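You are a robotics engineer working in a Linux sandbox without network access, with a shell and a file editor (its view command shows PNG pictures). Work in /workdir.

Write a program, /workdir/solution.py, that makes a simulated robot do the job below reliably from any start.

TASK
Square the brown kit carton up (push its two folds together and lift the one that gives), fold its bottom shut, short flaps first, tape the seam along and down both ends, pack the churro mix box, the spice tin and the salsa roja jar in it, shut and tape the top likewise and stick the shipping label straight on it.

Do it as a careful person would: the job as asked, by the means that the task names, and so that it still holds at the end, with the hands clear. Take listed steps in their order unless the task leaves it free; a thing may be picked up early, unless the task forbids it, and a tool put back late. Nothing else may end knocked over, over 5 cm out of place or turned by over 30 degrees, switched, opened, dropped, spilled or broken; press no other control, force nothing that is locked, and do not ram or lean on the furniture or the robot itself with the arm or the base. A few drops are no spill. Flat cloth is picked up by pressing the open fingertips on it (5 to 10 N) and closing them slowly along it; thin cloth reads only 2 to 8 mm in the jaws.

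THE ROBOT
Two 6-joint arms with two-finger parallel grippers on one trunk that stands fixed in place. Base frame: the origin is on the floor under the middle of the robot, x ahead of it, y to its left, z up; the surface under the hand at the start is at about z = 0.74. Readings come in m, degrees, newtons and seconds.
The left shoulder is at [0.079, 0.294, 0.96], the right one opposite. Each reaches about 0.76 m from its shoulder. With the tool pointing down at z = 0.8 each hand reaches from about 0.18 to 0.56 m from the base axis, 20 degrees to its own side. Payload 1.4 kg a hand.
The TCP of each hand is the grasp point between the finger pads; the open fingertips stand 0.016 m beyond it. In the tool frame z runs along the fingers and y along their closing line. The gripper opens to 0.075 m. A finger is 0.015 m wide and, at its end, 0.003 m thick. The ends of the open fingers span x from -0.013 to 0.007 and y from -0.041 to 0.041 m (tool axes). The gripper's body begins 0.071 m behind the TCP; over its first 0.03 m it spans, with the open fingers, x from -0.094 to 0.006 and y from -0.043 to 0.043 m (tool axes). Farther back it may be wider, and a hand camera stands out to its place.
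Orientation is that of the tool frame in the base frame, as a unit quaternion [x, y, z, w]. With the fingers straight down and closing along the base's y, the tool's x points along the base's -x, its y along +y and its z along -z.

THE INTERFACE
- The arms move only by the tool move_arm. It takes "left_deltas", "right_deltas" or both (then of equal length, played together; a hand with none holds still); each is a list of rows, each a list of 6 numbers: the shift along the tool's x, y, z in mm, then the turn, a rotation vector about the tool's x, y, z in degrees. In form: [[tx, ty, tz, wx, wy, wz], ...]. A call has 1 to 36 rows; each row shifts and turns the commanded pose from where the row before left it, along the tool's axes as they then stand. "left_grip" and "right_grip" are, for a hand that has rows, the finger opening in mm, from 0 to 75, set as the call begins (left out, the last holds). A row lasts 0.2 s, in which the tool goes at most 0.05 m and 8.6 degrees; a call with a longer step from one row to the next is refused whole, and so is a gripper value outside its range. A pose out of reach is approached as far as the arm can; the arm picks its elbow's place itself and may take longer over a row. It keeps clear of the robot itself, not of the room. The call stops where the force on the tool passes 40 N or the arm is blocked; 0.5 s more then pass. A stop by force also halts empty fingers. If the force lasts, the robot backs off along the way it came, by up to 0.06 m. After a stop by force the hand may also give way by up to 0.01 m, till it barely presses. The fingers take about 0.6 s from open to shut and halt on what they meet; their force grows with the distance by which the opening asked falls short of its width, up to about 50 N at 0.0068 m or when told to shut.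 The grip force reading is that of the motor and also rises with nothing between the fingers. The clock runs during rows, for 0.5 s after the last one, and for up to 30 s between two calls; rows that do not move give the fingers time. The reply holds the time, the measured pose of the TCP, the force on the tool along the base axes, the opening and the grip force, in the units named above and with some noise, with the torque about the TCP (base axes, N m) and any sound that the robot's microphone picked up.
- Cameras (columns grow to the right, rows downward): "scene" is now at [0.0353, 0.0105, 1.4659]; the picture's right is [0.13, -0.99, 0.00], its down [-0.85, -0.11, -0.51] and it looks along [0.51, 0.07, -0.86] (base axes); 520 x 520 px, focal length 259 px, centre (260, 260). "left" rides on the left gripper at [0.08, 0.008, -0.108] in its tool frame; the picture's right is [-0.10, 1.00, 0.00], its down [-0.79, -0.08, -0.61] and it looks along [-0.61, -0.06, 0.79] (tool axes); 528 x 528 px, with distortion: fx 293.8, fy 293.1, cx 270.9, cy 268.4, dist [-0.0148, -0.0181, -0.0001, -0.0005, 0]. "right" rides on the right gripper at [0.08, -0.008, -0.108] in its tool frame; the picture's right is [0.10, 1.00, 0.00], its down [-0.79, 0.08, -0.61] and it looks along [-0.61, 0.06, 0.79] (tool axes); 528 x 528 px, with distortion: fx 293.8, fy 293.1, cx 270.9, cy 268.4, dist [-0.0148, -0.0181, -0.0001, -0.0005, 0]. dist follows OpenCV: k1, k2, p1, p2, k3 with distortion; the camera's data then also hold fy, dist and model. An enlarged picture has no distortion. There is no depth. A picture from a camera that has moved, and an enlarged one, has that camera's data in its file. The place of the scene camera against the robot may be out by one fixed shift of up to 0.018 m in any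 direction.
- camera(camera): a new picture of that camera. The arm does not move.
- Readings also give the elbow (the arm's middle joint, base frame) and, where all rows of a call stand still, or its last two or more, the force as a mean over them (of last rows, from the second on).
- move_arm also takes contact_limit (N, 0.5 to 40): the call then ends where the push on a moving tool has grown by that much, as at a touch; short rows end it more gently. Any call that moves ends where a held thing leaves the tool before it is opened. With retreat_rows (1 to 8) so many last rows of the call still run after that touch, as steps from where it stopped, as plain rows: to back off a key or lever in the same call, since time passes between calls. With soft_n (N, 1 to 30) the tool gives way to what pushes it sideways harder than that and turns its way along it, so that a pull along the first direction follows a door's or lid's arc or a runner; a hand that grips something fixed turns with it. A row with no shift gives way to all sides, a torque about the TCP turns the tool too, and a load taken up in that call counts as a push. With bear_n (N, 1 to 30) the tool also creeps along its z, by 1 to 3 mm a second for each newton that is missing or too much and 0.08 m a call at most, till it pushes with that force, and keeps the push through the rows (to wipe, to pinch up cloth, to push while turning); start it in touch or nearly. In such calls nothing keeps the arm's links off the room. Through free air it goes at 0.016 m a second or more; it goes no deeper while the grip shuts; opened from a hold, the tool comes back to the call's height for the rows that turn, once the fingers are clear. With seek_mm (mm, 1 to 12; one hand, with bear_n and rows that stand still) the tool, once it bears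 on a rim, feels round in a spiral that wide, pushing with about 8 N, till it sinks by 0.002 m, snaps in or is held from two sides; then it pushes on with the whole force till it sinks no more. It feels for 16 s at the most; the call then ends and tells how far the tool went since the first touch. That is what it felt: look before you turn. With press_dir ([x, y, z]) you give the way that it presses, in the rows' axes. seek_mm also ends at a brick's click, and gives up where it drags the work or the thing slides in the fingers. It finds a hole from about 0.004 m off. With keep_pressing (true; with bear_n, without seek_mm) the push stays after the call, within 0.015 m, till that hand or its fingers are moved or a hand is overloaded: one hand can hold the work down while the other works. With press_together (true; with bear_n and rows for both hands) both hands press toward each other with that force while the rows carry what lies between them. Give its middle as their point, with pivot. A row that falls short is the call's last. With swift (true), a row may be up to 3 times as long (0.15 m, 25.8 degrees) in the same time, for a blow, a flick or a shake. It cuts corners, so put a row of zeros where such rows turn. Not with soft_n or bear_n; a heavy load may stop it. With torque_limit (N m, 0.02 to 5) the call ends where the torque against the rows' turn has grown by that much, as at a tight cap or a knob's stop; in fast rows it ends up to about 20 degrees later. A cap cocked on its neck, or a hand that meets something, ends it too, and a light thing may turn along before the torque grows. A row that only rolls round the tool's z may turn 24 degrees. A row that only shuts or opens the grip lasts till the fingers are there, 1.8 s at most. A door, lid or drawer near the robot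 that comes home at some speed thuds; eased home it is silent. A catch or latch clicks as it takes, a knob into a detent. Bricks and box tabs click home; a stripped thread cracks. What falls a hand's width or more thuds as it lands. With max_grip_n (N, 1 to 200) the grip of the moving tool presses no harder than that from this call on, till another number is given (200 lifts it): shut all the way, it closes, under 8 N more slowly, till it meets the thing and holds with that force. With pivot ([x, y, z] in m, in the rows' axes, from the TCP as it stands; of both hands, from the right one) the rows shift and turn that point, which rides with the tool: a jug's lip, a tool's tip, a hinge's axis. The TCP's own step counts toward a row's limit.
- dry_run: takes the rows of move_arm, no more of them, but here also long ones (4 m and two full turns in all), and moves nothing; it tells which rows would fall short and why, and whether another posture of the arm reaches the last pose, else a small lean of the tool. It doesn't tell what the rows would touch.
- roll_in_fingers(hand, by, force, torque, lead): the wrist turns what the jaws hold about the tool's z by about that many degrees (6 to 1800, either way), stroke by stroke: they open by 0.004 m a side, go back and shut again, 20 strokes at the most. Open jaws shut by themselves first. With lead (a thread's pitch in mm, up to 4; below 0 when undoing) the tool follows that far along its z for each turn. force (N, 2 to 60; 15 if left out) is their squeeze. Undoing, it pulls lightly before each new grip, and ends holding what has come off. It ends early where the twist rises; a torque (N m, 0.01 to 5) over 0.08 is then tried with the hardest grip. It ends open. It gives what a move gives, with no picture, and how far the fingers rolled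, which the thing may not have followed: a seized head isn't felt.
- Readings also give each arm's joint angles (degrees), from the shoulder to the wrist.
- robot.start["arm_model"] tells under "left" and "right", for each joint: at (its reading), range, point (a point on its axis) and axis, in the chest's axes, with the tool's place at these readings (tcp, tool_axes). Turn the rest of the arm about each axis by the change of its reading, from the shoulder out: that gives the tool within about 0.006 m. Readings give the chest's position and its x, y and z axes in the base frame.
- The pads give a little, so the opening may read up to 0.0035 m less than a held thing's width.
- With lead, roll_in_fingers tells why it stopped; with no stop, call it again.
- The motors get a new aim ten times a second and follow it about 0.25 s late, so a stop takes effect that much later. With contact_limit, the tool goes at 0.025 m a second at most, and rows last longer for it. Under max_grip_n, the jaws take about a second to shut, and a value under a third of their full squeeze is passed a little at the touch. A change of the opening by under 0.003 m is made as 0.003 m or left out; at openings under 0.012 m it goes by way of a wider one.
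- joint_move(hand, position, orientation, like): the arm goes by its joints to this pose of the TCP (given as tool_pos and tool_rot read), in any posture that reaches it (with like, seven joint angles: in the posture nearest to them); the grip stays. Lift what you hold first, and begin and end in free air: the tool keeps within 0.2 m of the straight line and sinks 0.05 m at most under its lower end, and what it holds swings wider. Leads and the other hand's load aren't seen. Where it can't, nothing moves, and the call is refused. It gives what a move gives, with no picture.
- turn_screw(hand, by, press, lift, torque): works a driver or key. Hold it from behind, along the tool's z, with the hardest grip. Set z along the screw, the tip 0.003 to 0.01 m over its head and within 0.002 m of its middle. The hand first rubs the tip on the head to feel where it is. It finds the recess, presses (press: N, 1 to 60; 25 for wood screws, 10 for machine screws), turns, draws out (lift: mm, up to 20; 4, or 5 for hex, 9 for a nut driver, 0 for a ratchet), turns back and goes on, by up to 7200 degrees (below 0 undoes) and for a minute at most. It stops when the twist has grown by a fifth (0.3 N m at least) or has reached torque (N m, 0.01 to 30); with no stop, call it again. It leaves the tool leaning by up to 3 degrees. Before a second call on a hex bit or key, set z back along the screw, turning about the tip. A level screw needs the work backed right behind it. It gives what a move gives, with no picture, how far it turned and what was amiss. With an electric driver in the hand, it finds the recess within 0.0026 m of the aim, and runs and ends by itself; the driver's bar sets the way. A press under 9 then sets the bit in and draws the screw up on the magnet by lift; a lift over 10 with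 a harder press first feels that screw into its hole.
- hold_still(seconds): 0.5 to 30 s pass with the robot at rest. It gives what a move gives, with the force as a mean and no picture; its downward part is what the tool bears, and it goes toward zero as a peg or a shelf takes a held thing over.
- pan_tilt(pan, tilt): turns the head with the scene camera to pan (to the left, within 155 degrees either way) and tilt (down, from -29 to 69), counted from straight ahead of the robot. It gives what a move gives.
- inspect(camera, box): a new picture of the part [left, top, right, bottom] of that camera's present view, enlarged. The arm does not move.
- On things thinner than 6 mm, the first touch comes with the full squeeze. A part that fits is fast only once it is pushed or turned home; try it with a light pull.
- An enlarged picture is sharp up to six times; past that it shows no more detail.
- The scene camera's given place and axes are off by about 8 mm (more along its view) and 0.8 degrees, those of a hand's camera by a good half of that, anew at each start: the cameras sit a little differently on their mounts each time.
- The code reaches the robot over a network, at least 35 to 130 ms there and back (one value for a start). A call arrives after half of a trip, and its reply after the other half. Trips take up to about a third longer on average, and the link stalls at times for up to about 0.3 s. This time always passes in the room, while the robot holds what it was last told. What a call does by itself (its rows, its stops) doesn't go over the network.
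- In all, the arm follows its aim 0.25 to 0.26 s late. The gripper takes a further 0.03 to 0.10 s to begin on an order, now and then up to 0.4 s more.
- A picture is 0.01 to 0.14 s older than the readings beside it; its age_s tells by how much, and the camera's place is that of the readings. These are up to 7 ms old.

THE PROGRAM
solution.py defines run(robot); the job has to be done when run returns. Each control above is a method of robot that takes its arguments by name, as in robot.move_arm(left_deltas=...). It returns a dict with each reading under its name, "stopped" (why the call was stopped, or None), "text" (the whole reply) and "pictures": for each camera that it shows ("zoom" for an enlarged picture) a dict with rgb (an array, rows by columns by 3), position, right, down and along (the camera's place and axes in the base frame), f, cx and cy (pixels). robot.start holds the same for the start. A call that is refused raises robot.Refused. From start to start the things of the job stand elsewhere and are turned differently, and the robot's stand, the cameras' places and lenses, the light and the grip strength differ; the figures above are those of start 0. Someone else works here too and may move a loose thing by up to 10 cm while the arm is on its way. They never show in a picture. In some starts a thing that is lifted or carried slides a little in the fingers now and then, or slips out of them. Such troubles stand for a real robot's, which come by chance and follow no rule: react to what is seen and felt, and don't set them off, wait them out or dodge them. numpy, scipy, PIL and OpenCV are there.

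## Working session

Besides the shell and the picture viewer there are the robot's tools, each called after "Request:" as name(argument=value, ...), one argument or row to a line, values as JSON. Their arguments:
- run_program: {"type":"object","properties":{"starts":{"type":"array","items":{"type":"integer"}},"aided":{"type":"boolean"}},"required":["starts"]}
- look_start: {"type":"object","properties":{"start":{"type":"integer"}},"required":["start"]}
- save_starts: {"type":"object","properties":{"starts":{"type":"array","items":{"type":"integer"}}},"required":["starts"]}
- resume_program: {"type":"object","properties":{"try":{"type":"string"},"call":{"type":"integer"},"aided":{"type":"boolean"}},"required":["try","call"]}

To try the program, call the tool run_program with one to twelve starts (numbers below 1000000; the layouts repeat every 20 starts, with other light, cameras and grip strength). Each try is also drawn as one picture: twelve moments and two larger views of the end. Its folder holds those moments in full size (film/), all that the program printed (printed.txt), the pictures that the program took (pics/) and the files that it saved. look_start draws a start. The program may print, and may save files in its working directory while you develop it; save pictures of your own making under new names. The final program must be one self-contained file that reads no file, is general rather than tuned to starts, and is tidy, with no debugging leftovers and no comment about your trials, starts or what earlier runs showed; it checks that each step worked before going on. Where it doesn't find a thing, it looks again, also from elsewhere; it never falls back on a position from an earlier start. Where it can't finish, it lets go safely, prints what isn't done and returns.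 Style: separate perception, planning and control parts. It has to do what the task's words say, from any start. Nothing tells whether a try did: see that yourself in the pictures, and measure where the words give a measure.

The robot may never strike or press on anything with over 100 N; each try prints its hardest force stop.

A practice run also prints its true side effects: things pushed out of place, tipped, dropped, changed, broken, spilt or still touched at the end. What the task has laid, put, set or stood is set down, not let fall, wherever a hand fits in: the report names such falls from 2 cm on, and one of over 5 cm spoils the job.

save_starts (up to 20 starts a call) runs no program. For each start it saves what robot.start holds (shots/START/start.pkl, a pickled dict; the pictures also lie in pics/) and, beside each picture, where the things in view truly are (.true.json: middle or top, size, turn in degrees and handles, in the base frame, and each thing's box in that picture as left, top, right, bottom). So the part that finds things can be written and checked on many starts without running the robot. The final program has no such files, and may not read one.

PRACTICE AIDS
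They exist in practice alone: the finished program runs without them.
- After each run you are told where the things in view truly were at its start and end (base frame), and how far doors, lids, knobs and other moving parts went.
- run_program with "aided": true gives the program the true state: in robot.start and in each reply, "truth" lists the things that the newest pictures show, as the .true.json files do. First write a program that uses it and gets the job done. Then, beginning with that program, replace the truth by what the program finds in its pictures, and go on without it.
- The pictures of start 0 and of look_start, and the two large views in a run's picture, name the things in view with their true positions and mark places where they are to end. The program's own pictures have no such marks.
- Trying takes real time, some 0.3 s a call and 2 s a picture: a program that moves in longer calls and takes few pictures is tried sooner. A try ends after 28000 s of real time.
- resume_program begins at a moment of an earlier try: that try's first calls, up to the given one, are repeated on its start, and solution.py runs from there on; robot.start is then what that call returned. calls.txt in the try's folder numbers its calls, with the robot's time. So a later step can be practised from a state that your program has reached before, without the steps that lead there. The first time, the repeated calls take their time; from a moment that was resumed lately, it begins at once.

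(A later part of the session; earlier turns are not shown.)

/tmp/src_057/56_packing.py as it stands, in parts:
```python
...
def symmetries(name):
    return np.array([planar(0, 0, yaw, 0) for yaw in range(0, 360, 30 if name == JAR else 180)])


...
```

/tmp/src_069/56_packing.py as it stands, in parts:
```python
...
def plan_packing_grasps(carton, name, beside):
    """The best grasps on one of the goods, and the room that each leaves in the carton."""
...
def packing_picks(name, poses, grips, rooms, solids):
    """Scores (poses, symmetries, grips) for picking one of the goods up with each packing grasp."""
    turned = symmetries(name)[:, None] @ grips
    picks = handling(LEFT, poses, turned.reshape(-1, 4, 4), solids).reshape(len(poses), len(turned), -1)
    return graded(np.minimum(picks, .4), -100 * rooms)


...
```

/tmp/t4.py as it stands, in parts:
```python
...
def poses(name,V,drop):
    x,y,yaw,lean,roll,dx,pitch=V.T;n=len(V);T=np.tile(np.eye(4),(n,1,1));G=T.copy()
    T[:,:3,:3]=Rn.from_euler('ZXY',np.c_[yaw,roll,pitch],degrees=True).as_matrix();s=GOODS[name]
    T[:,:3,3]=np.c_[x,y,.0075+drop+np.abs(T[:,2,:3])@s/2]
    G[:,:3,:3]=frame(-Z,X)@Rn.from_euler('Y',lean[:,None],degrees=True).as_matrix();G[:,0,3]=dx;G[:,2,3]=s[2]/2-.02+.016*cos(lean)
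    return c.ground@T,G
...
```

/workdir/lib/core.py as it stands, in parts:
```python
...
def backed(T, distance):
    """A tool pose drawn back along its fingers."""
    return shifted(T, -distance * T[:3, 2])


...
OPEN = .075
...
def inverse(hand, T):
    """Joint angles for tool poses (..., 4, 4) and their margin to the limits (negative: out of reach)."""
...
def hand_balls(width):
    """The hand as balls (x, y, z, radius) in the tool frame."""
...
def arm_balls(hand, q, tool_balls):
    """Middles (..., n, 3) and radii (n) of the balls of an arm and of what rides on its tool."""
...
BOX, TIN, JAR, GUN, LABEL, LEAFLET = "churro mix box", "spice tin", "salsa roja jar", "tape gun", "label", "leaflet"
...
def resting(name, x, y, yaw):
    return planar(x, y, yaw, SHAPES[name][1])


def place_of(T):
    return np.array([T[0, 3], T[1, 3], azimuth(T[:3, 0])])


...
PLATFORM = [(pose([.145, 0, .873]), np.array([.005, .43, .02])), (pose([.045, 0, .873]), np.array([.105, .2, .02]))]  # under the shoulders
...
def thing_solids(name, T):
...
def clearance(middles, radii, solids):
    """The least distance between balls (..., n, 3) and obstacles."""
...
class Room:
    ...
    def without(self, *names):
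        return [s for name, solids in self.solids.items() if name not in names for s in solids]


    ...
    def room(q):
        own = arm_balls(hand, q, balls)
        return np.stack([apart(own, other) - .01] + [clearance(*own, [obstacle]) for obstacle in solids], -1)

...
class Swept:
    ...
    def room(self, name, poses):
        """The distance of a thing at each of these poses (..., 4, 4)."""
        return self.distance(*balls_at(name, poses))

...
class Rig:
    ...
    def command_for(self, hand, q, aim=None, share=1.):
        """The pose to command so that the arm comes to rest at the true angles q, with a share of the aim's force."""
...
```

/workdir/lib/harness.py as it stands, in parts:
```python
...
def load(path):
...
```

```bash
cd /workdir && cat src/10_arm.py; cat src/52_handling.py
```

```text
# ======================================================================================
# The arms: kinematics and shape
# ======================================================================================

HANDS = LEFT, RIGHT = "left", "right"
SIDE = {LEFT: 1, RIGHT: -1}
OTHER = {LEFT: RIGHT, RIGHT: LEFT}
LIMITS = np.array([[-148, 173], [-88, 118], [2, 175], [-88, 88], [2, 178], [-118, 118.]])
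STIFFNESS = np.array([80, 80, 80, 10, 10, 10.])  # of the joints, N m / rad
UPPER_ARM, FOREARM, FOREARM_RISE, WRIST, HAND, HAND_OFFSET = .264, .245, .06, .074, .1663, .044
OPEN = .075


def chain(hand, q):
    """Tool pose, joint places and joint axes for joint angles of shape (..., 6)."""
    s = SIDE[hand]
    q1, q2, q3, q4, q5, q6 = np.moveaxis(np.radians(q), -1, 0)[..., None]
    out = np.cos(q1) * X - s * np.sin(q1) * Y
    across = np.cos(q1) * Y + s * np.sin(q1) * X
    base = np.array([.06, .3 * s, .96]) + 0 * out
    shoulder = base + .02 * out
    elbow = shoulder + UPPER_ARM * (np.sin(q2) * out + np.cos(q2) * Z)
    c, d = np.sin(q2 + q3), -np.cos(q2 + q3)
    cuff = elbow + FOREARM * (c * out - d * Z) + FOREARM_RISE * (d * out + c * Z)
    c, d = np.sin(q2 + q3 + q4), -np.cos(q2 + q3 + q4)
    ahead, under = c * out - d * Z, -d * out - c * Z
    wrist = cuff + WRIST * ahead
    z = ahead * np.sin(q5) - s * across * np.cos(q5)
    x = under * np.cos(q6) - s * np.cross(z, under) * np.sin(q6)
    T = np.zeros(out.shape[:-1] + (4, 4))
    T[..., :3, :] = np.stack([x, np.cross(z, x), z, wrist + HAND * z + HAND_OFFSET * x], -1)
    T[..., 3, 3] = 1
    places = np.stack([base, shoulder, elbow, cuff, wrist, wrist], -2)
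    axes = np.stack([-s * Z + 0 * out, across, across, across, -s * under, -s * z], -2)
    return T, places, axes


def forward(hand, q):
    return chain(hand, q)[0]


def inverse(hand, T):
    """Joint angles for tool poses (..., 4, 4) and their margin to the limits (negative: out of reach)."""
    s = SIDE[hand]
    T = np.asarray(T)
    x, z = T[..., :3, 0], T[..., :3, 2]
    w = T[..., :3, 3] - HAND * z - HAND_OFFSET * x - [.06, .3 * s, .96]
    out = unit(w * [1, 1, 0])
    across = np.cross(Z, out)
    pitch = np.arctan2(-z[..., 2], (z * out).sum(-1))
    pitch = np.where(pitch < -1.75, pitch + 2 * np.pi, pitch)
    r = (w * out).sum(-1) - .02 - WRIST * np.cos(pitch)
    h = w[..., 2] + WRIST * np.sin(pitch)
    a, b, d = UPPER_ARM, np.hypot(FOREARM, FOREARM_RISE), np.hypot(r, h)
    bend = np.arccos(np.clip((d * d - a * a - b * b) / (2 * a * b), -1, 1))
    q2 = np.arctan2(r, h) - np.arctan2(b * np.sin(bend), a + b * np.cos(bend))
    q3 = bend + np.arctan2(FOREARM_RISE, FOREARM)
    under = -np.sin(pitch)[..., None] * out - np.cos(pitch)[..., None] * Z
    q = np.degrees(np.stack([
        -s * np.arctan2(out[..., 1], out[..., 0]), q2, q3, pitch - q2 - q3 + np.pi / 2,
        np.pi / 2 + s * np.arcsin(np.clip((z * across).sum(-1), -1, 1)),
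        -s * np.arctan2((x * np.cross(z, under)).sum(-1), (x * under).sum(-1))], -1))
    margin = np.minimum(q - LIMITS[:, 0], LIMITS[:, 1] - q).min(-1)
    return q, np.minimum(margin, np.degrees(bend) - 12 - 1000 * np.maximum(d - a - b, 0))


def reaching(hand, T):
    """The joint angles for a pose that is in reach or nearly so."""
    q = np.clip(inverse(hand, T)[0], *LIMITS.T)
    if (np.array(gap(forward(hand, q), T)) > [.025, 12]).any():
        raise Failure(f"a pose is out of the {hand} arm's reach")
    return q


def raised(hand, T, height):
    """The pose lifted by the height, or by as much of it as the arm can."""
    poses = np.array([shifted(T, up * Z) for up in np.linspace(height, 0, 5)])
    return poses[np.minimum(inverse(hand, poses)[1], 0).argmax()]


def jacobian(hand, q, local):
    """How a point of the tool moves with the joints (..., 3, 6), per radian."""
    T, places, axes = chain(hand, q)
    return np.swapaxes(np.cross(axes, apply_all(T, local)[..., None, :] - places), -1, -2)


def give(hand, q, local, force):
    """The angles by which the soft joints yield when a point of the tool exerts a force."""
    return np.degrees((jacobian(hand, q, local) * np.asarray(force)[..., None]).sum(-2) / STIFFNESS)


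def straining(hand, q, local, force):
    """The give for as much of a force as the arm can exert without counting as blocked, and that share of the force."""
    yielding = give(hand, q, local, force)
    A, B = forward(hand, q), forward(hand, q + yielding)
    distance = np.linalg.norm(A[..., :3, 3] - B[..., :3, 3], axis=-1)
    angle = np.degrees(np.arccos(np.clip(((A * B)[..., :3, :3].sum((-1, -2)) - 1) / 2, -1, 1)))
    excess = np.max([distance / .135, angle / 24, (distance - .0027 * np.linalg.norm(force, axis=-1)) / .07], 0)
    share = 1 / np.maximum(excess, 1)
    return share[..., None] * yielding, share


def compliance(hand, q, local):
    """How far a point of the tool gives way to a force (3 x 3, m / N)."""
    J = jacobian(hand, q, local)
    return J / STIFFNESS @ J.T


def fingertip(width=0., finger=0):
    """The end of one finger (1 or -1), or the middle between both (0), in the tool frame."""
    return np.array([-.002, finger * (width / 2 + .0015), .016])


def finger_edges(width):
    """Points along the edges of both fingers, in the tool frame."""
    return np.array([(x, f * (width / 2 + y), .016 - back) for back in np.arange(0, .066, .002) for f in (-1, 1)
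                     for x in (.005, -.008 - 1.3 * back) for y in (0, .003 + .3 * back)])


def hand_balls(width):
    """The hand as balls (x, y, z, radius) in the tool frame."""
    slices = [(.013, .003, (.002, -.005)), (.002, .005, (0, -.01, -.021)),
              (-.012, .007, (-.002, -.014, -.026, -.037)), (-.028, .0105, (-.005, -.022, -.039, -.055)),
              (-.048, .015, (-.01, -.033, -.056, -.079))]
    balls = [(x, f * (width / 2 + r - .001), z, r) for z, r, xs in slices for x in xs for f in (-1, 1)]
    balls += [(x, y, -.085, .021) for x in (-.075, -.044, -.013) for y in (-.024, .024)]
    balls += [(x, 0, -.064, .016) for x in (-.078, -.044, -.01)] + [(-.044, 0, z, .035) for z in (-.12, -.145, -.17)]
    return np.array(balls + [(.08, 0, -.115, .019)] + [(x, 0, -.12, .011) for x in (.01, .031, .052)])


def arm_balls(hand, q, tool_balls):
    """Middles (..., n, 3) and radii (n) of the balls of an arm and of what rides on its tool."""
    T, places, axes = chain(hand, q)
    riding = np.einsum("...ij,nj->...ni", T[..., :3, :3], tool_balls[:, :3]) + T[..., None, :3, 3]
    links = [(1, t) for t in (0, .25, .5, .75)] + [(2, t) for t in (0, .2, .4, .6, .8)] + [(3, 0), (3, .5)]
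    fixed = np.stack([places[..., k, :] * (1 - t) + places[..., k + 1, :] * t for k, t in links], -2)
    motor = np.stack([places[..., 4, :] + SIDE[hand] * out * axes[..., 4, :] for out in (.04, .072)], -2)
    return np.concatenate([riding, fixed, motor], -2), np.r_[tool_balls[:, 3], [.05] * 9, .042, .04, .038, .038]


# ======================================================================================
# Planning: looking, picking and placing
# ======================================================================================

EYE, SIGHT = np.array([.08, 0, -.108]), unit([-.27, 0, 1])  # the hand camera and its freest line of sight
APPROACH = .07
FROM_HANDLE = np.array([-.025, 0, 0])  # a fallen gun is taken this much farther from its side plate
WEIGHTS = {BOX: 1.4, TIN: .7, JAR: 1.4, GUN: 4.5, LABEL: 0}
SQUEEZES = {BOX: 12, TIN: 12, JAR: 15, GUN: 200}


def look_poses(hand, target, solids, count, other=None):
    """Poses on the hand's own side, clear of the other arm, from which it sees the target, with the wrist set most differently."""
    random = np.random.default_rng(0)
    sights = unit(random.normal(0, .5, (1200, 3)) * [1, 1, 0] - Z)
    poses = np.array([placed(frame(sight, heading(random.uniform(0, 360))) @ frame(SIGHT, X).T, EYE,
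                             target - random.uniform(.32, .45) * sight) for sight in sights])
    poses = poses[SIDE[hand] * (poses[:, 1, 3] - target[1]) > 0]
    poses = poses[merit(hand, poses[:, None], hand_balls(OPEN), solids, .04) > .9]
    if other and len(poses):
        poses = poses[apart(arm_balls(hand, inverse(hand, poses)[0], hand_balls(OPEN)), other) > .05]
    if len(poses) < count:
        raise Failure(f"the {hand} hand finds no place to look from")
    wrists = inverse(hand, poses)[0][:, 3:] * [1, 1, .6]
    chosen = [np.linalg.norm(wrists - wrists.mean(0), axis=1).argmin()]
    while len(chosen) < count:
        chosen.append(np.linalg.norm(wrists[:, None] - wrists[chosen], axis=-1).min(1).argmax())
    return poses[sorted(chosen, key=lambda k: wrists[k, 2])]


def gun_grasp(side, lean, roll=0, along=.045):
    """A grasp on the gun's handle; side 1 has the hand's camera toward the roller."""
    return pose([along, 0, -.004], rot(X, roll) @ rot(Y, -lean) @ frame(-Z, side * X))


def grasps(name):
    """Tool poses on a thing, in its frame, and how much each is disliked."""
    if name == GUN:
        balls, head = hand_balls(OPEN), thing_solids(GUN, np.eye(4))[1:3]
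        choices = []
        for side, lean, roll in itertools.product((-1, 1), range(-20, 61, 10), (0, -8, 8, -16, 16)):
            both = [(gun_grasp(side, lean, roll, along), dislike + abs(lean) / 150 + abs(roll) / 25) for along, dislike in ((.045, 0), (.025, .4))]
            choices += [choice for choice in both if clearance(apply(choice[0], balls[:, :3]), balls[:, 3], head) > -.003][:1]
    else:
        height = .023 - GOODS[name][2] / 2
        choices = [(pose(height * Z, frame(-Z, heading(yaw)) @ rot(X, roll) @ rot(Y, lean)), abs(lean) / 150 + abs(roll) / 25)
                   for yaw in range(0, 360, 20 if name == JAR else 180) for roll in ((0,) if name == JAR else (-10, 0, 10))
                   for lean in (-45, -30, -15, 0, 12, 24)]
    return np.array([grasp for grasp, _ in choices]), np.array([dislike for _, dislike in choices])


def handling(hand, poses, grips, solids):
    """The merit (poses, grips) of taking or leaving a thing at each pose with each grasp; a stretched arm is unsteady."""
    at = (poses[:, None] @ grips).reshape(-1, 4, 4)
    strokes = np.stack([at, at @ pose(-APPROACH * Z), pose(.04 * Z) @ at], 1)
    steadiness = np.maximum((inverse(hand, at)[0][:, 2] - 36) / 24, .05)
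    return np.minimum(merit(hand, strokes, hand_balls(OPEN), solids, .012), steadiness).reshape(len(poses), len(grips))


def effort(goals, start, turning=1 / 300):
    """A cost for carrying a thing from its start to each goal."""
    turns = wrap(np.degrees(np.arctan2(goals[:, 1, 0], goals[:, 0, 0])) - azimuth(start[:3, 0]))
    return 2 * np.linalg.norm(goals[:, :3, 3] - start[:3, 3], axis=1) + turning * np.abs(turns)


def plan_transfer(name, start, goals, costs, solids, hands=HANDS):
    """The best hand, grasp and goal for carrying a thing from start to one of the goals."""
    grips, dislikes = grasps(name)
    quarters = quarters_rolled(start)
    grips = pose(FROM_HANDLE * (name == GUN and quarters != 0), rot(X, -90 * quarters)) @ grips
    picks = {hand: handling(hand, start[None], grips, solids)[0] for hand in hands}
    order, best, plan = np.argsort(costs)[:500], -np.inf, None
    for first, hand in itertools.product(range(0, len(order), 25), hands):
        some = order[first:first + 25]
        usable = np.flatnonzero((picks[hand] > 0) & (picks[hand] - dislikes - costs[some[0]] > best))
        if len(usable):
            merits = np.minimum(handling(hand, goals[some], grips[usable], solids), picks[hand][usable])
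            scores = np.where(merits > 0, merits - dislikes[usable] - costs[some, None], -np.inf)
            goal, grip = np.unravel_index(scores.argmax(), scores.shape)
            if scores.max() > best:
                best, plan = scores.max(), (hand, grips[usable[grip]], goals[some[goal]])
    if plan is None:
        raise Failure(f"no way to carry the {name}")
    return plan


def balls_at(name, poses):
    balls = thing_balls(name, np.eye(4))
    return balls[:, :3] @ np.swapaxes(poses[..., :3, :3], -1, -2) + poses[..., None, :3, 3], balls[:, 3]


def free_places(name, near, table, solids, swept, reach=.4):
    """Poses on the table at which a thing is clear of the obstacles and of all that will pass."""
    front, left, right = table
    step, yaws = {GUN: (.04, range(0, 360, 15)), JAR: (.015, [0])}.get(name, (.02, range(0, 360, 30)))
    poses = np.array([resting(name, x, y, yaw) for x in np.arange(front + .04, .68, step) for y in np.arange(left - .04, right, -step)
                      if np.hypot(x - near[0], y - near[1]) < reach for yaw in yaws])
    middles, radii = balls_at(name, poses)
    keep = ((middles[..., :2] - radii[:, None] > [front + .01, right + .01]) & (middles[..., 1:2] + radii[:, None] < left - .01)).all((1, 2))
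    keep[keep] = swept.distance(middles[keep], radii) > .012
    keep[keep] = clearance(middles[keep], radii, solids) > .015
    return poses[keep]


class Swept:
    """What will pass over the table: the arms on their strokes (hand, poses, opening), and the carton."""

    def __init__(self, strokes=(), cartons=()):
        self.strokes, self.cartons = list(strokes), list(cartons)

    def __add__(self, other):
        return Swept(self.strokes + other.strokes, self.cartons + other.cartons)

    @staticmethod
    def cells(points):
        return np.round((points[..., :2] - GRID[0, 0, :2]) / GRID_STEP).astype(int)

    def arms(self, wider=0.):
        return [arm_balls(hand, inverse(hand, np.array(poses))[0], hand_balls(width + wider)) for hand, poses, width in self.strokes]

    def distance(self, middles, radii):
        """How far a thing of these balls (..., n, 3) lies from all that passes lower than its top."""
        top, free = (middles[..., 2] + radii).max(initial=TABLE) + .01, np.ones(GRID.shape[:2], np.uint8)
        for passing, sizes in self.arms(.03):
            sections = sizes ** 2 - np.maximum(passing[..., 2] - top, 0) ** 2
            for (i, j), section in zip(self.cells(passing[sections > 0]), sections[sections > 0]):
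                cv2.circle(free, (int(j), int(i)), int(np.sqrt(section) / GRID_STEP + .5), 0, -1)
        for carton in self.cartons:
            cv2.fillConvexPoly(free, cv2.convexHull(self.cells(carton.faces().reshape(-1, 3))[:, ::-1].astype(np.int32)), 0)
        cells = np.clip(self.cells(middles), 0, np.array(free.shape) - 1)
        return (cv2.distanceTransform(free, cv2.DIST_L2, 5)[cells[..., 0], cells[..., 1]] * GRID_STEP - radii).min(-1)

    def room(self, name, poses):
        """The distance of a thing at each of these poses (..., 4, 4)."""
        return self.distance(*balls_at(name, poses))

    def hits(self, name, T):
        return (Swept(cartons=self.cartons).room(name, T) < .004
                or any(clearance(*balls, thing_solids(name, T)).min() < .003 for balls in self.arms()))
```

```bash
cd /workdir && W=220 ./tt 69 40 259 270; sed -n 259,272p runs/069_start40/calls.txt | cut -c1-400
```

```text
259 456.8 s move_arm
260 458.7 s move_arm
261 461.2 s move_arm
262 462.3 s hold_still
263 462.5 s camera
264 462.7 s dry_run
265 462.8 s dry_run
266 463.0 s dry_run
267 463.1 s dry_run
268 463.2 s dry_run
269 464.1 s move_arm
270 465.3 s move_arm
271 466.8 s move_arm
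272 467.0 s inspectawk: fatal: cannot open file `runs/69_start40/trace.txt' for reading: No such file or directory
```

```bash
cd /workdir && W=220 ./tt 069 40 259 270; cat src/50_room.py; sed -n 1,140p lib/harness.py
```

```text
259 pack/drive L lag[-2 0 -4] F[-5 -6 -4] w63 | [475 -29 792] -90 90 c88 [1 -0 -1 1]  
260 take/travel/grip L lag[-1 -1 1] F[-4 -5 -3] w75 | [475 -29 792] -90 90 c88 [1 -0 -1 1]  
261 take/travel/drive L lag[-0 4 2] F[-1 2 0] w75 | [475 -29 792] -90 90 c88 [1 -0 -1 1]  
269 relax/drive L lag[1 1 1] F[0 -2 -1] w75 R lag[-1 1 2] F[-1 -1 -1] w70 | [475 -29 792] -90 90 c88 [1 -0 -1 1]  
270 back_off/drive L lag[1 2 1] F[1 -3 -1] w75 | [475 -29 792] -90 90 c88 [1 -0 -1 1]  


# ======================================================================================
# Planning: clearance and routes
# ======================================================================================

NO_BALLS = np.zeros((0, 4))
PLATFORM = [(pose([.145, 0, .873]), np.array([.005, .43, .02])), (pose([.045, 0, .873]), np.array([.105, .2, .02]))]  # under the shoulders
PEDESTAL = PLATFORM + [(pose([0, 0, .9]), np.array([.06, .06, .6])), (pose([.03, .01, 1.5]), np.array([.09, .12, .09]))]


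class Aim:
    """A tool pose, with the force that a point of the tool is to exert there."""

    def __init__(self, T, force=(0, 0, 0), at=fingertip()):
        self.T, self.force, self.at = T, np.array(force, float), at

    def toward(self, other, t):
        return Aim(between(self.T, other.T, t), self.force * (1 - t) + other.force * t, other.at)


def solid(T, size, middle=(0, 0, 0)):
    """An obstacle: a pose and half sizes."""
    return T @ pose(middle), np.asarray(size) / 2


def sheets(faces):
    """Obstacles for boards with these faces."""
    solids = []
    for a, b, c, d in faces:
        axes = frame(np.cross(b - a, d - a), b - a)
        solids.append(solid(pose((a + c) / 2, axes), [np.linalg.norm(b - a), np.linalg.norm(d - a), BOARD]))
    return solids


UNKNOWN = [solid(pose([.7, -.1, TABLE]), [1.1, 2.2, .16]), solid(pose([.9, -.2, TABLE]), [.5, 1., .62])]


def leaflet_solids(place):
    foot = planar(*place, TABLE) @ pose([0, 0, 0], rot(X, -LEAFLET_LEAN))
    return [solid(foot, [LEAFLET_SIZE[0], .06, LEAFLET_SIZE[1]], [0, .03, LEAFLET_SIZE[1] / 2])]


def thing_solids(name, T):
    if name == GUN:
        return [solid(T, HANDLE), solid(T, [.1, .1, .058], ROLL), solid(T, [.075, .06, .058], [.21, -.02, 0]),
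                solid(T, [.07, .05, .01], [.06, .02, -.024])]
    if name == LABEL:
        return [solid(T, LABEL_SIZE + [0, 0, .004])]
    return [solid(T, GOODS[name])]


def thing_balls(name, T):
    """A thing as balls, in the frame in which it has the pose T."""
    if name == GUN:
        balls = [(x, 0, 0, .017) for x in (-.045, -.015, .015, .045)]
        balls += [(*(ROLL + .03 * heading(a)), .028) for a in range(0, 360, 45)]
        balls += [(*(p + z * Z), .012) for p in (ROLLER, (.215, -.01, 0), (.195, -.02, 0)) for z in (-.017, 0, .017)]
    else:
        size = LABEL_SIZE + .004 if name == LABEL else GOODS[name]
        radius = size.min() / 2
        balls = [(*((size / 2 - radius) * [x, y, 0]), radius) for x in (-1, 0, 1) for y in (-1, 0, 1)]
    balls = np.array(balls)
    return np.c_[apply(T, balls[:, :3]), balls[:, 3]]


def clearance(middles, radii, solids):
    """The least distance between balls (..., n, 3) and obstacles."""
    least = np.full(middles.shape[:-2], 1.)
    for T, half in solids:
        over = np.abs((middles - T[:3, 3]) @ T[:3, :3]) - half
        distance = np.sqrt((np.maximum(over, 0) ** 2).sum(-1)) + np.minimum(over.max(-1), 0)
        least = np.minimum(least, (distance - radii).min(-1))
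    return least


def apart(first, second):
    """The least distance between two sets of balls."""
    (a, a_radii), (b, b_radii) = first, second
    square = (a * a).sum(-1)[..., :, None] + (b * b).sum(-1)[..., None, :] - 2 * a @ np.swapaxes(b, -1, -2)
    return (np.sqrt(np.maximum(square, 0)) - a_radii[:, None] - b_radii).min((-1, -2))


class Room:
    """The obstacles by name."""

    def __init__(self):
        self.solids = {"table": [solid(pose([.7, -.1, TABLE - .058]), [1.1, 2.2, .1])], "robot": PEDESTAL}

    def without(self, *names):
        return [s for name, solids in self.solids.items() if name not in names for s in solids]


def ease(hand, poses, balls, solids):
    """For tool poses (..., 4, 4): the joints' margin and the clearance of the arm."""
    q, margin = inverse(hand, poses)
    clear = np.full(margin.shape, -1.)
    if (margin > 0).any():
        clear[margin > 0] = clearance(*arm_balls(hand, q[margin > 0], balls), solids)
    return margin, clear


def merit(hand, strokes, balls, solids, enough=.02):
    """For strokes (n, steps, 4, 4): positive where all steps are in reach and clear, 1 where they amply are."""
    strokes = np.asarray(strokes)
    result = np.minimum((inverse(hand, strokes)[1].min(-1) - 3) / 12, 1)
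    for part in np.array_split(np.flatnonzero(result > 0), 1 + len(result) * strokes.shape[1] // 2000):
        if len(part):
            result[part] = np.minimum(result[part], ease(hand, strokes[part], balls, solids)[1].min(-1) / enough)
    return result


def joint_line(hand, a, b, step=.02):
    """Joint angles from a to b, so close that no part of the arm jumps farther than the step."""
    travel = np.radians(np.abs(b - a)) @ [.5, .5, .4, .28, .22, .14]
    return np.linspace(a, b, 2 + int(travel / step))


def find_route(hand, start, goal, balls, solids, other, known=(), ample=.025):
    """Joint waypoints from start to goal that keep clear of the obstacles and of the other arm's balls; known ones are tried too."""
    def room(q):
        own = arm_balls(hand, q, balls)
        return np.stack([apart(own, other) - .01] + [clearance(*own, [obstacle]) for obstacle in solids], -1)

    ends = np.array([start, goal])
    end_room, end_tools = room(ends), forward(hand, ends)

    def passable(q):
        away = np.linalg.norm(forward(hand, q)[:, None, :3, 3] - end_tools[:, :3, 3], axis=-1)
        return (room(q) >= np.minimum((end_room - .003 + .15 * away[..., None]).min(1), ample)).all(1)

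    if passable(joint_line(hand, start, goal)).all():
        return [start, goal]
    random = np.random.default_rng(0)
    near = [shifted(backed(T, back), up * Z) for T in end_tools for back in (0, .05, .1) for up in (0, .05, .11, .2)]
    q, margin = inverse(hand, np.array(near))
    nodes = np.vstack([ends, q[margin > 1], rest_angles(hand), *known])
    blocked = set()
    for count in (30, 80, 150):
        mixes = start + (goal - start) * random.uniform(-.1, 1.1, (count, 6)) + random.normal(0, 1, (count, 6)) * [15, 20, 20, 25, 20, 20]
        mixes = np.clip(mixes, LIMITS[:, 0] + 3, LIMITS[:, 1] - 3)
        mixes = mixes[np.abs(inverse(hand, forward(hand, mixes))[0] - mixes).max(1) < .1]
        nodes = np.vstack([nodes, mixes[passable(mixes)]])
        cost = np.linalg.norm((nodes[:, None] - nodes) * [1.5, 1.5, 1.2, .8, .7, .5], axis=-1) + 15
        queue, done = [(cost[0, 1], 0., [0])], set()
        for _ in range(400):
            if not queue:
                break
            _, length, path = heapq.heappop(queue)
            last, leg = path[-1], tuple(path[-2:])
            if last in done or leg in blocked:
                continue
            if len(leg) == 2 and not passable(joint_line(hand, *nodes[list(leg)])).all():
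                blocked.add(leg)
                continue
            if last == 1:
                return list(nodes[path])
            done.add(last)
            for k in set(range(len(nodes))) - done:
                heapq.heappush(queue, (length + cost[last, k] + cost[k, 1] * (k != 1), length + cost[last, k], path + [k]))
    if ample > .005:
        return find_route(hand, start, goal, balls, solids, other, known, ample / 2)
    raise Failure(f"no clear way for the {hand} arm")


def rest_pose(hand):
    """Where a hand waits, out of the way and of the cameras' sight."""
    out = heading(55 * SIDE[hand])
    return pose([.06, .3 * SIDE[hand], 1.03] + .27 * out, frame(-Z + .15 * out, -out))


def rest_angles(hand):
    return inverse(hand, rest_pose(hand))[0]
"""dev harness: logging, checkpoints for resume"""
import os,re,sys,time,pickle,contextlib,traceback,glob
import numpy as np, cv2
from core import *
np.set_printoptions(precision=3,suppress=True,linewidth=200)
class Spy:
    def __init__(s,robot,n=0): s.r=robot;s.start=robot.start;s.Refused=robot.Refused;s.n=n;s.truth={};s.clock=0;s.see(robot.start)
    seen={}
    def odd(s,l):
        k=re.sub(r'[-\d.]+','',l)[:40];s.seen[k]=s.seen.get(k,0)+1
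        if s.seen[k]<=2 or 'heard' in l: print(f'[{s.n}]  text:',l[:150])
    def see(s,rep):
        s.clock=rep.get('clock',s.clock)
        t=rep.get('truth') or []
        if isinstance(t,dict): t=t.get('things',[])
        for x in t: s.truth[x['name']]=x
    def __getattr__(s,name):
        f=getattr(s.r,name)
        def call(**k):
            try: rep=f(**k)
            finally: s.n+=1
            s.see(rep)
            if rep.get('stopped'):
                print('  !stopped',name,rep['stopped'])
                with open('stops.txt','a') as g: print(s.n,name,{a:(np.round(b,1).tolist() if isinstance(b,list) else b) for a,b in k.items()},'\n',rep['text'],file=g)
            if name=='dry_run' and 'other arm' in rep['text']: print(f'[{s.n}]  crowded',[f.name for f in traceback.extract_stack()][-5:-3],re.findall(r'row \d+: [^;)]*',rep['text'])[:1])
            elif name in('move_arm','joint_move','hold_still'):
                for l in rep['text'].splitlines():
                    if 'heard' in l and 'rip' not in l or not re.match(r'\s*(left|right|clock|chest|head|heard|pic|scene|truth|stopped|time|$)',l,re.I): s.odd(l)
            return rep
        return call
SPY=None;DRY=False
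def start_no():
    m=re.search(r'start(\d+)',os.getcwd());return int(m.group(1)) if m else -1
def say(*a): print(f'[{SPY.n} {SPY.clock:.0f}s]',*a)
def save(job,tag):
    r=job.rig.robot;job.rig.robot=None
    pickle.dump((job,SPY.n,SPY.truth),open(f'ck_{tag}.pkl','wb'));job.rig.robot=r
def load(path):
    job,SPY.n,SPY.truth=pickle.load(open(path,'rb'));job.rig.robot=SPY
    if not hasattr(job.rig,'routes'): job.rig.routes={h:[] for h in HANDS}
    if not hasattr(job,'taped'): job.taped=0;job.labelled=False;job.rig.shares=dict.fromkeys(HANDS,1.)
    if DRY:
        m=SPY.r;m.job=job;Bench.belief=lambda b:b.carton and b.carton.faces();rig=job.rig;m.T={h:rig.tool(h) for h in HANDS};m.th.update(job.poses);m.w=dict(rig.widths)
        for h,l in rig.loads.items(): m.held[h]=l and (l.name,l.T)
        rig.calibration=Calibration();rig.commanded=dict(m.T);rig.read(m.reply());rig.scene=m.start['pictures']['scene']
    elif 'left_tool_pos' in SPY.start: job.rig.read(SPY.start)
    return job
def snap(job,p,r=.2,tag=''):
    v=job.rig.view('scene',CORNERS*r*[1,1,.5]+p);cv2.imwrite(f'snap_{SPY.n:03d}{tag}.png',v.rgb[...,::-1]);return v
def tr(name,*keys):
    t=SPY.truth.get(name)
    return t and [t.get(k) for k in keys or ('centre','yaw','tilt')]
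def flaps(end):
    return [SPY.truth.get(f'brown kit carton {w} {end} flap',{}).get('now') for w in WALLS]
def corner():
    for k,t in SPY.truth.items():
        if 'left wall' in k: return t['now']
        if 'back wall' in k: return 180-t['now']
def main(robot,body):
    global SPY
    SPY=Spy(robot)
    with open('log.txt','w',buffering=1) as f, contextlib.redirect_stdout(f):
        try: body(SPY)
        except Exception: traceback.print_exc(limit=-4,file=f)
        say('end')
TRACE=None
def n0(v): return '['+' '.join('%.0f'%x if x is not None else '-' for x in v)+']'
def trace(job):
    """logs every move to trace.txt"""
    global TRACE,JOB
    JOB=job;keep_views()
    TRACE=open('trace.txt','a',buffering=1);send=Rig.send
    def logged(rig,commands,*a,**k):
        names=[f.name for f in traceback.extract_stack()[:-1] if f.name not in('send','logged','main','run','<module>')][-3:]
        before=dict(rig.commanded)
        try: send(rig,commands,*a,**k)
        except Stopped as e:
            if not DRY and 'left the tool' not in str(e):
                pickle.dump((before,commands,rig.reply|{'pictures':0}),open(f'stop_{SPY.n}.pkl','wb'));rig.view('scene')
                for h in commands: rig.view(h)
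            raise
        finally:
            G=job.carton.ground[:3,:3] if job.carton else np.eye(3);t=''
            for h in [h for h in HANDS if h in commands or rig.aims[h].force.any()]:
                A=rig.aims[h];t+=f" {h[0].upper()}{'' if rig.shares[h]==1 else '*%.2f'%rig.shares[h]} lag{n0((apply(rig.tool(h),A.at)-apply(A.T,A.at))@G*1e3)} F{n0(np.array(rig.reply[h+'_contact_force'])@G)} w{rig.widths[h]*1e3:.0f}"
            c=tr('brown kit carton');end='top' if job.carton and job.carton.stance==ON_BOTTOM else 'bottom'
            snd=' '.join(re.findall(r'[^.\n]*(?:heard|ound:|microphone)[^.\n]*',rig.reply['text']))
            if c: t+=f" | {n0(np.array(c[0])*1e3)} {c[1]:.0f} {c[2]} c{corner() or 0:.0f} {n0(flaps(end))}"
            print(f"{SPY.n} {SPY.clock:.0f}s {'/'.join(names)}{t} {snd} {rig.reply['stopped'] or ''}",file=TRACE)
            if 'lay_label' in names and LEFT in commands and not DRY and 'shift' not in names and 'rest' not in names:
                print('   label',tr('shipping label','centre','yaw','tilt'),'tip',n0(apply(rig.tool(LEFT),fingertip())*1e3),file=TRACE)
                rig.view(LEFT);rig.view('scene',apply(rig.tool(LEFT),CORNERS*.1))
    Rig.send=logged
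def hsnap(job,hand,tag='h'): cv2.imwrite(f'snap_{SPY.n+1:03d}{tag}.png',job.rig.view(hand).rgb[...,::-1])
def true_carton(job):
    t=tr('brown kit carton')
    if not t: return job.carton
    c=job.carton;yaw=c.place[2]+wrap(t[1]-c.place[2],180);p=np.array(t[0])[:2]
    n=heading(yaw+90)[:2];p=p+.077*n*np.sign((c.place[:2]-p)@n);return c.but(place=(p[0],p[1],yaw))
def true_gun(job):
    """corrects the load pose by the truth (gun not flat)"""
    rig=job.rig;g=SPY.truth['red tape gun'];T=rig.tool(RIGHT)@rig.loads[RIGHT].T;h,c=apply(inv(T),[g['handles'][0],g['centre']])
    a=unit([.094,.017,0]);b=unit(c-h);ax=np.cross(a,b);D=pose(h,turn(np.degrees(ax)));say('gun error',n0(h*1e3),n0(np.degrees(ax)));rig.loads[RIGHT].T=rig.loads[RIGHT].T@D
def look_at(hand,target,facing,solids,other,dist=(.45,.65)):
    r=np.random.default_rng(0);S=unit(r.normal(0,1,(20000,3)));S=S[(S@facing<-.25)&(S[:,2]<-.1)&(S[:,0]<.35)]
    P=np.array([placed(frame(s,unit(r.normal(0,1,3)))@frame(unit([-.7,0,.79]),X).T,EYE,target-r.uniform(*dist)*s) for s in S]);m=merit(hand,P[:,None],hand_balls(OPEN),solids,.03);P,S=P[m>.5],S[m>.5]
    d=apart(arm_balls(hand,inverse(hand,P)[0],hand_balls(OPEN)),other);k=np.argmax(np.minimum(d,.05)*20-.5*np.abs(S@facing+.65));say('look',S[k],d[k]);return P[k]
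def hzoom(job,hand,p,r):
    rig=job.rig
    if not hasattr(rig,'hv') or hand not in rig.hv: rig.hv={hand:rig.view(hand)}
    v=rig.hv[hand];v.readings=dict(rig.readings);v.T=rig.calibration.camera_pose(v);uv=v.project(np.array([p]))[0];d=np.linalg.norm(p-v.T[:3,3]);k=int(293*r/d);uv=np.clip(uv,k,527-k)
    pic=rig.robot.inspect(camera=hand,box=[int(uv[0]-k),int(uv[1]-k),int(uv[0]+k),int(uv[1]+k)])['pictures']['zoom'];cv2.imwrite(f'snap_{SPY.n:03d}h.png',pic['rgb'][...,::-1])
def watch(job):
    """logs the roller's steps"""
    for name in ('bear','sight'):
        def wrapd(r,*a,f=getattr(Roller,name),name=name,**k):
            out=f(r,*a,**k);rig=r.rig;c=r.carton;G=rig.tool(RIGHT)@rig.loads[RIGHT].T;g=SPY.truth.get('red tape gun');t=''
            if g:
                tc=true_carton(job);h,m=np.array(g['handles'][0]),np.array(g['centre']);d=m-apply(G,[.094,.017,0]);t=n0(apply(inv(tc.lid),apply(G,ROLLER)+d+(d-(h-G[:3,3]))*1.4)*1e3)+' box'+n0((tc.place-c.place)*[1e3,1e3,1])
            say(name,n0(np.multiply(a,[1e3,1,1][:len(a)])),'%.0f'%(1e3*(out or 0)),'RIP'*rig.heard('rip'),'at',n0(apply(inv(c.lid),apply(G,ROLLER)+r.error(G))*1e3),'true',t,'F',n0(rig.exerted(RIGHT)@c.lid[:3,:3]),'e',n0(r.error(G)@c.lid[:3,:3]*1e3));return out
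        setattr(Roller,name,wrapd)
def ends(job):
    rig=job.rig;c=job.carton
    for h in HANDS:
        rig.travel({h:look_at(h,apply(c.lid,[-END*SIDE[h],0,-.02]),-SIDE[h]*c.lid[:3,0],job.room.without(),rig.body(OTHER[h]),(.25,.4))},{h:OPEN});hsnap(job,h,h[0]);job.rest(h)
    snap(job,c.lid[:3,3])

def keep_views():
    """saves each view with its pose and the truth, for offline vision work"""
    view=Rig.view
    def logged(rig,*a,**k):
        v=view(rig,*a,**k)
        if not DRY: pickle.dump((dict(camera=v.camera,T=v.T,K=v.K,dist=v.dist,mount=v.mount,readings=v.readings,clear=v.clear.astype(bool),png=cv2.imencode('.png',v.rgb)[1]),SPY.truth,
            [f.name for f in traceback.extract_stack()[:-1]][-4:],JOB and (JOB.carton,JOB.poses)),open(f'view_{SPY.n:03d}.pkl','wb'))
        return v
    Rig.view=logged
JOB=None
def get_view(path):
    d,truth,names,state=pickle.load(open(path,'rb'));K=d['K']
```

```bash
cd /workdir && cat > /tmp/a40.py <<'E'
import sys; sys.path.insert(0,'/workdir/lib')
from harness import *
import pickle
job,n,truth=pickle.load(open('/workdir/runs/069_start40/ck_5.pkl','rb'))
name=TIN
beside=[s for other,T in job.packed.items() for s in thing_solids(other,job.carton.ground@T)]
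grips,rooms=plan_packing_grasps(job.carton,name,beside)
scores=packing_picks(name,job.poses[name][None],grips,rooms,job.room.without(name))[0]
side,k=np.unravel_index(scores.argmax(),scores.shape)
print(place_of(job.poses[name]),scores.round(2))
g=symmetries(name)[side]@grips[k]
at=resting(name,.321,.434,-150)@g
print(at.round(3))
for T in (backed(at,.07),backed(at,.045),at):
    q=inverse(LEFT,T)[0];print(q,inverse(LEFT,T)[1])
    c=job.rig.command_for(LEFT,q);qc=inverse(LEFT,c)[0]
    m,r=arm_balls(LEFT,qc,hand_balls(OPEN))
    d=np.array([clearance(m[i:i+1],r[i:i+1],PLATFORM) for i in range(len(r))]);i=d.argmin();print(qc,d.min(),i,len(r),m[i],r[i])
    m,r=arm_balls(LEFT,q,hand_balls(OPEN));print('true',clearance(m,r,PLATFORM))
print(job.rig.calibration.offsets)
E
python /tmp/a40.py; cat src/56_packing.py; grep -n "PLATFORM\|PEDESTAL" src/*.py; grep -rn "would meet" runs/054_start7/*.txt | head -5 | cut -c1-400
```

```text
[   0.323    0.435 -149.616] [[ 1.03  0.96  0.87 -9.    0.82]
 [-9.   -9.   -9.   -9.   -9.  ]]
[[-0.701 -0.5    0.509  0.321]
 [-0.405  0.866  0.294  0.434]
 [-0.588  0.    -0.809  0.765]
 [ 0.     0.     0.     1.   ]]
[-25.644 -11.613 159.84   -4.148  92.559   3.526] 15.160066142480048
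[-25.876 -11.889 159.992  -1.709  92.433   2.289] -0.006792583318783914 46 63 [0.162 0.346 0.869] 0.019
true 0.0017778207780385566
[-25.956  -2.026 159.058 -12.964  92.376   3.273] 15.942452786088069
[-26.188  -2.302 159.21  -10.524  92.25    2.036] 0.0062867088791045515 46 63 [0.175 0.354 0.849] 0.019
true 0.014974453422920444
[-26.418  14.355 155.445 -25.747  92.104   2.899] 19.555301406457346
[-26.65   14.079 155.597 -23.307  91.979   1.662] 0.04137008562349759 50 63 [0.078 0.309 0.96 ] 0.05
true 0.041345448481545255
{'left': array([ 0.232,  0.276, -0.152, -2.44 ,  0.126,  1.237]), 'right': array([ 0.033,  0.017,  0.048, -1.213,  0.098, -0.719])}


# ======================================================================================
# Planning: packing and labelling
# ======================================================================================

FLOOR = 2 * BOARD + .004  # the height at which goods are let go

# The least and the most x, y, yaw, roll and pitch at which each of the goods is let go, in the carton's plan.
# Only the tin is low enough to lie where the short flaps swing down.
SLOTS = {BOX: ((0, -.042, 178, 0, -4), (0, -.032, 182, 22, 6)),
         TIN: ((.058, .03, 170, -22, -4), (.062, .04, 188, 0, 9)),
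         JAR: ((-.018, .026, 150, -22, -6), (-.013, .04, 210, 0, 9))}


def improve(score, values, low, high, rounds=5, count=30):
    """A random search from each row of values on; gives the best values and their scores."""
    random = np.random.default_rng(0)
    for k in range(rounds):
        steps = random.normal(0, .4 * .6 ** k, (len(values), count, len(low))) * np.subtract(high, low)
        steps[:, 0] = 0
        trials = np.clip(values[:, None] + steps, low, high)
        scores = score(trials)
        values = trials[np.arange(len(values)), scores.argmax(1)]
    return values, scores.max(1)


def in_carton(carton, name, values, height):
    """Poses of one of the goods for values (..., 5) as in SLOTS, with its lowest edge at the height."""
    T = np.zeros(values.shape[:-1] + (4, 4))
    T[..., :3, :3] = Rotation.from_euler("ZXY", values[..., 2:].reshape(-1, 3), degrees=True).as_matrix().reshape(T[..., :3, :3].shape)
    T[..., :2, 3], T[..., 2, 3], T[..., 3, 3] = values[..., :2], height + np.abs(T[..., 2, :3]) @ GOODS[name] / 2, 1
    return carton.ground @ T


def resting_in(name, T):
    """Where in the carton's plan a thing comes to lie that is let go at the pose T."""
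    return planar(T[0, 3], T[1, 3] - .025 * T[1, 2], azimuth(T[:3, 0]), 2 * BOARD + GOODS[name][2] / 2)


def packing_room(carton, name, poses, grips, beside):
    """How much room the left hand and the thing have; touching other goods matters less than touching the carton."""
    faces = carton.faces()
    boards = sheets(np.concatenate([faces[:4], faces[5::2]]))
    q, margin = inverse(LEFT, poses @ grips)
    hand = arm_balls(LEFT, q, hand_balls(gripped_width(name) + .008))
    outline = np.unique(SHAPES[name][0].reshape(-1, 3).round(4), axis=0)
    thing = outline @ np.swapaxes(poses[..., :3, :3], -1, -2) + poses[..., None, :3, 3]
    soft = np.minimum(clearance(thing, 0, boards + beside), clearance(*hand, beside))
    return np.minimum(np.minimum(clearance(*hand, boards), soft + .005), (margin - 4) / 300)


def plan_packing_grasps(carton, name, beside):
    """The best grasps on one of the goods, and the room that each leaves in the carton."""
    reach = (GOODS[name][0] - GOODS[name][1]) / 2 * .95
    grips = np.array([pose([x, 0, GOODS[name][2] / 2 - .02 + .016 * cos(lean)], frame(-Z, X) @ rot(Y, lean))
                      for lean in range(-45, 10, 9) for x in sorted({-reach, 0, reach})])
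    low, high = SLOTS[name]
    rooms = improve(lambda v: packing_room(carton, name, in_carton(carton, name, v, FLOOR), grips[:, None], beside),
                    np.tile(np.mean(SLOTS[name], 0), (len(grips), 1)), low, high)[1]
    best = [k for k in np.argsort(-rooms)[:3 if name == JAR else 6] if rooms[k] > min(.004, rooms.max() - .002)]
    return grips[best], rooms[best]


def roominess(carton):
    return min(.006, *(plan_packing_grasps(carton, name, [])[1][0] for name in (BOX, JAR)))


def packing_picks(name, poses, grips, rooms, solids):
    """Scores (poses, symmetries, grips) for picking one of the goods up with each packing grasp."""
    turned = symmetries(name)[:, None] @ grips
    picks = handling(LEFT, poses, turned.reshape(-1, 4, 4), solids).reshape(len(poses), len(turned), -1)
    return graded(np.minimum(picks, .4), -100 * rooms)


def plan_packing_way(carton, name, grip, beside):
    """Tool poses from the carton's floor up to above its flaps."""
    low, high = np.array(SLOTS[name])
    values, way = np.mean(SLOTS[name], 0)[None], []
    for rise, play in ((0, 0), (.022, 1), (.05, 1), (.08, 1), (.115, 1), (.15, .5), (.19, 0)):
        def score(trials):
            room = packing_room(carton, name, in_carton(carton, name, trials, FLOOR + rise), grip, beside)
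            return np.minimum(room, .025) - np.abs(trials - values[:, None]) @ [.02, .02, 2e-5, 2e-5, 2e-5]

        values = improve(score, values, low, high, count=50)[0]
        way.append(in_carton(carton, name, values[0], FLOOR + rise) @ grip)
        low, high = values[0] + play * np.outer([-1, 1], [.012, .014, 6, 9, 4])
    return np.array(way)


PINCH, PINCH_GAP, DROOP = np.array([0, -.041, 0]), .032, .003  # where the fingertips meet on the label's overhang
TAPPING = 7.


def plan_label(label, carton, solids):
    """The left hand's pinch, the label's pose in it and on the carton, the way to lay it and the right hand's taps on it."""
    boards = sheets(carton.faces())
    styles = np.array(list(itertools.product(range(-60, 61, 15), (-1, 1), (0, 10, 20, 30))))
    flat = np.array([placed(rot(Z, yaw) @ frame(Y, side * X), fingertip(), PINCH + .02 * sin(yaw) * X) for yaw, side, _ in styles])
    pinches = flat @ np.array([about(fingertip(), X, -side * pitch) for _, side, pitch in styles])
    strokes = label @ np.stack([pinches @ pose(-.045 * Z), pinches, pose(.07 * Z) @ pinches], 1)
    merits = np.minimum(*(merit(LEFT, strokes, hand_balls(PINCH_GAP), *obstacles) for obstacles in ((solids, .005), (boards, .03))))
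    picks = graded(merits, np.abs(styles) @ [.004, 0, .012])
    best = -9, None
    for side, tilt in itertools.product((-1, 1), (28, 35, 42)):
        spot = carton.lid @ planar(0, side * (FLANK - LABEL_SIZE[0] / 2 - .006), -90, BOARD)
        arc = [spot @ pose([0, ahead, up]) @ about(PINCH, X, -tilt) for ahead, up in ((.025, .11), (.025, .07), (.009, .04), (0, .011))]
        layings = np.array(arc) @ flat[:, None]
        scores = graded(np.minimum(merit(LEFT, layings, hand_balls(.008), solids + boards, .004), picks + 1), tilt / 100 - picks)
        k = scores.argmax()
        if scores[k] > best[0]:
            best = scores[k], (pinches[k], inv(flat[k]), spot, layings[k])
    if best[1] is None:
        return None, -9
    spot, laying = best[1][2:]
    styles = np.array(list(itertools.product((0, 15, 30, 45), (-1, 1))))
    axes = np.array([carton.lid[:3, :3] @ rot(Y, lean) @ frame(-Z, side * X) for lean, side in styles])
    taps = at_tips(axes[:, None], apply(spot, [(0, y, 0) for y in np.linspace(.046, -.046, 5)]))
    merits = touching(RIGHT, approached(taps, .03 * Z), [boards], solids, .056)
    room = apart(arm_balls(RIGHT, inverse(RIGHT, taps[:, 0])[0], hand_balls(.04)), arm_balls(LEFT, inverse(LEFT, laying[-1])[0], hand_balls(0)))
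    taps, score = pick(taps, np.minimum(merits, room / .03 - .3), styles[:, 0] / 150)
    return (*best[1], taps), min(best[0], score)
src/50_room.py:8:PLATFORM = [(pose([.145, 0, .873]), np.array([.005, .43, .02])), (pose([.045, 0, .873]), np.array([.105, .2, .02]))]  # under the shoulders
src/50_room.py:9:PEDESTAL = PLATFORM + [(pose([0, 0, .9]), np.array([.06, .06, .6])), (pose([.03, .01, 1.5]), np.array([.09, .12, .09]))]
src/50_room.py:88:        self.solids = {"table": [solid(pose([.7, -.1, TABLE - .058]), [1.1, 2.2, .1])], "robot": PEDESTAL}
src/54_carton.py:448:        own = min(clearance(*rights[1], PLATFORM).min() / .015, (margin.min() - 2) / 8, 1)
src/60_rig.py:122:        if apart(*bodies).min() > .03 and all(clearance(*body, PLATFORM).min() > .008 for body in bodies):
runs/054_start7/log.txt:2:[5 6s] right hand would fall short: row 32, 33, 34, 35 (row 32: the arm would meet the other arm; short by 0.004 m and 0.0 degrees; no clear posture reaches the last pose from here; it does with the tool turned by [9.0, 9.0, 8.0] degrees about the base axes)
```

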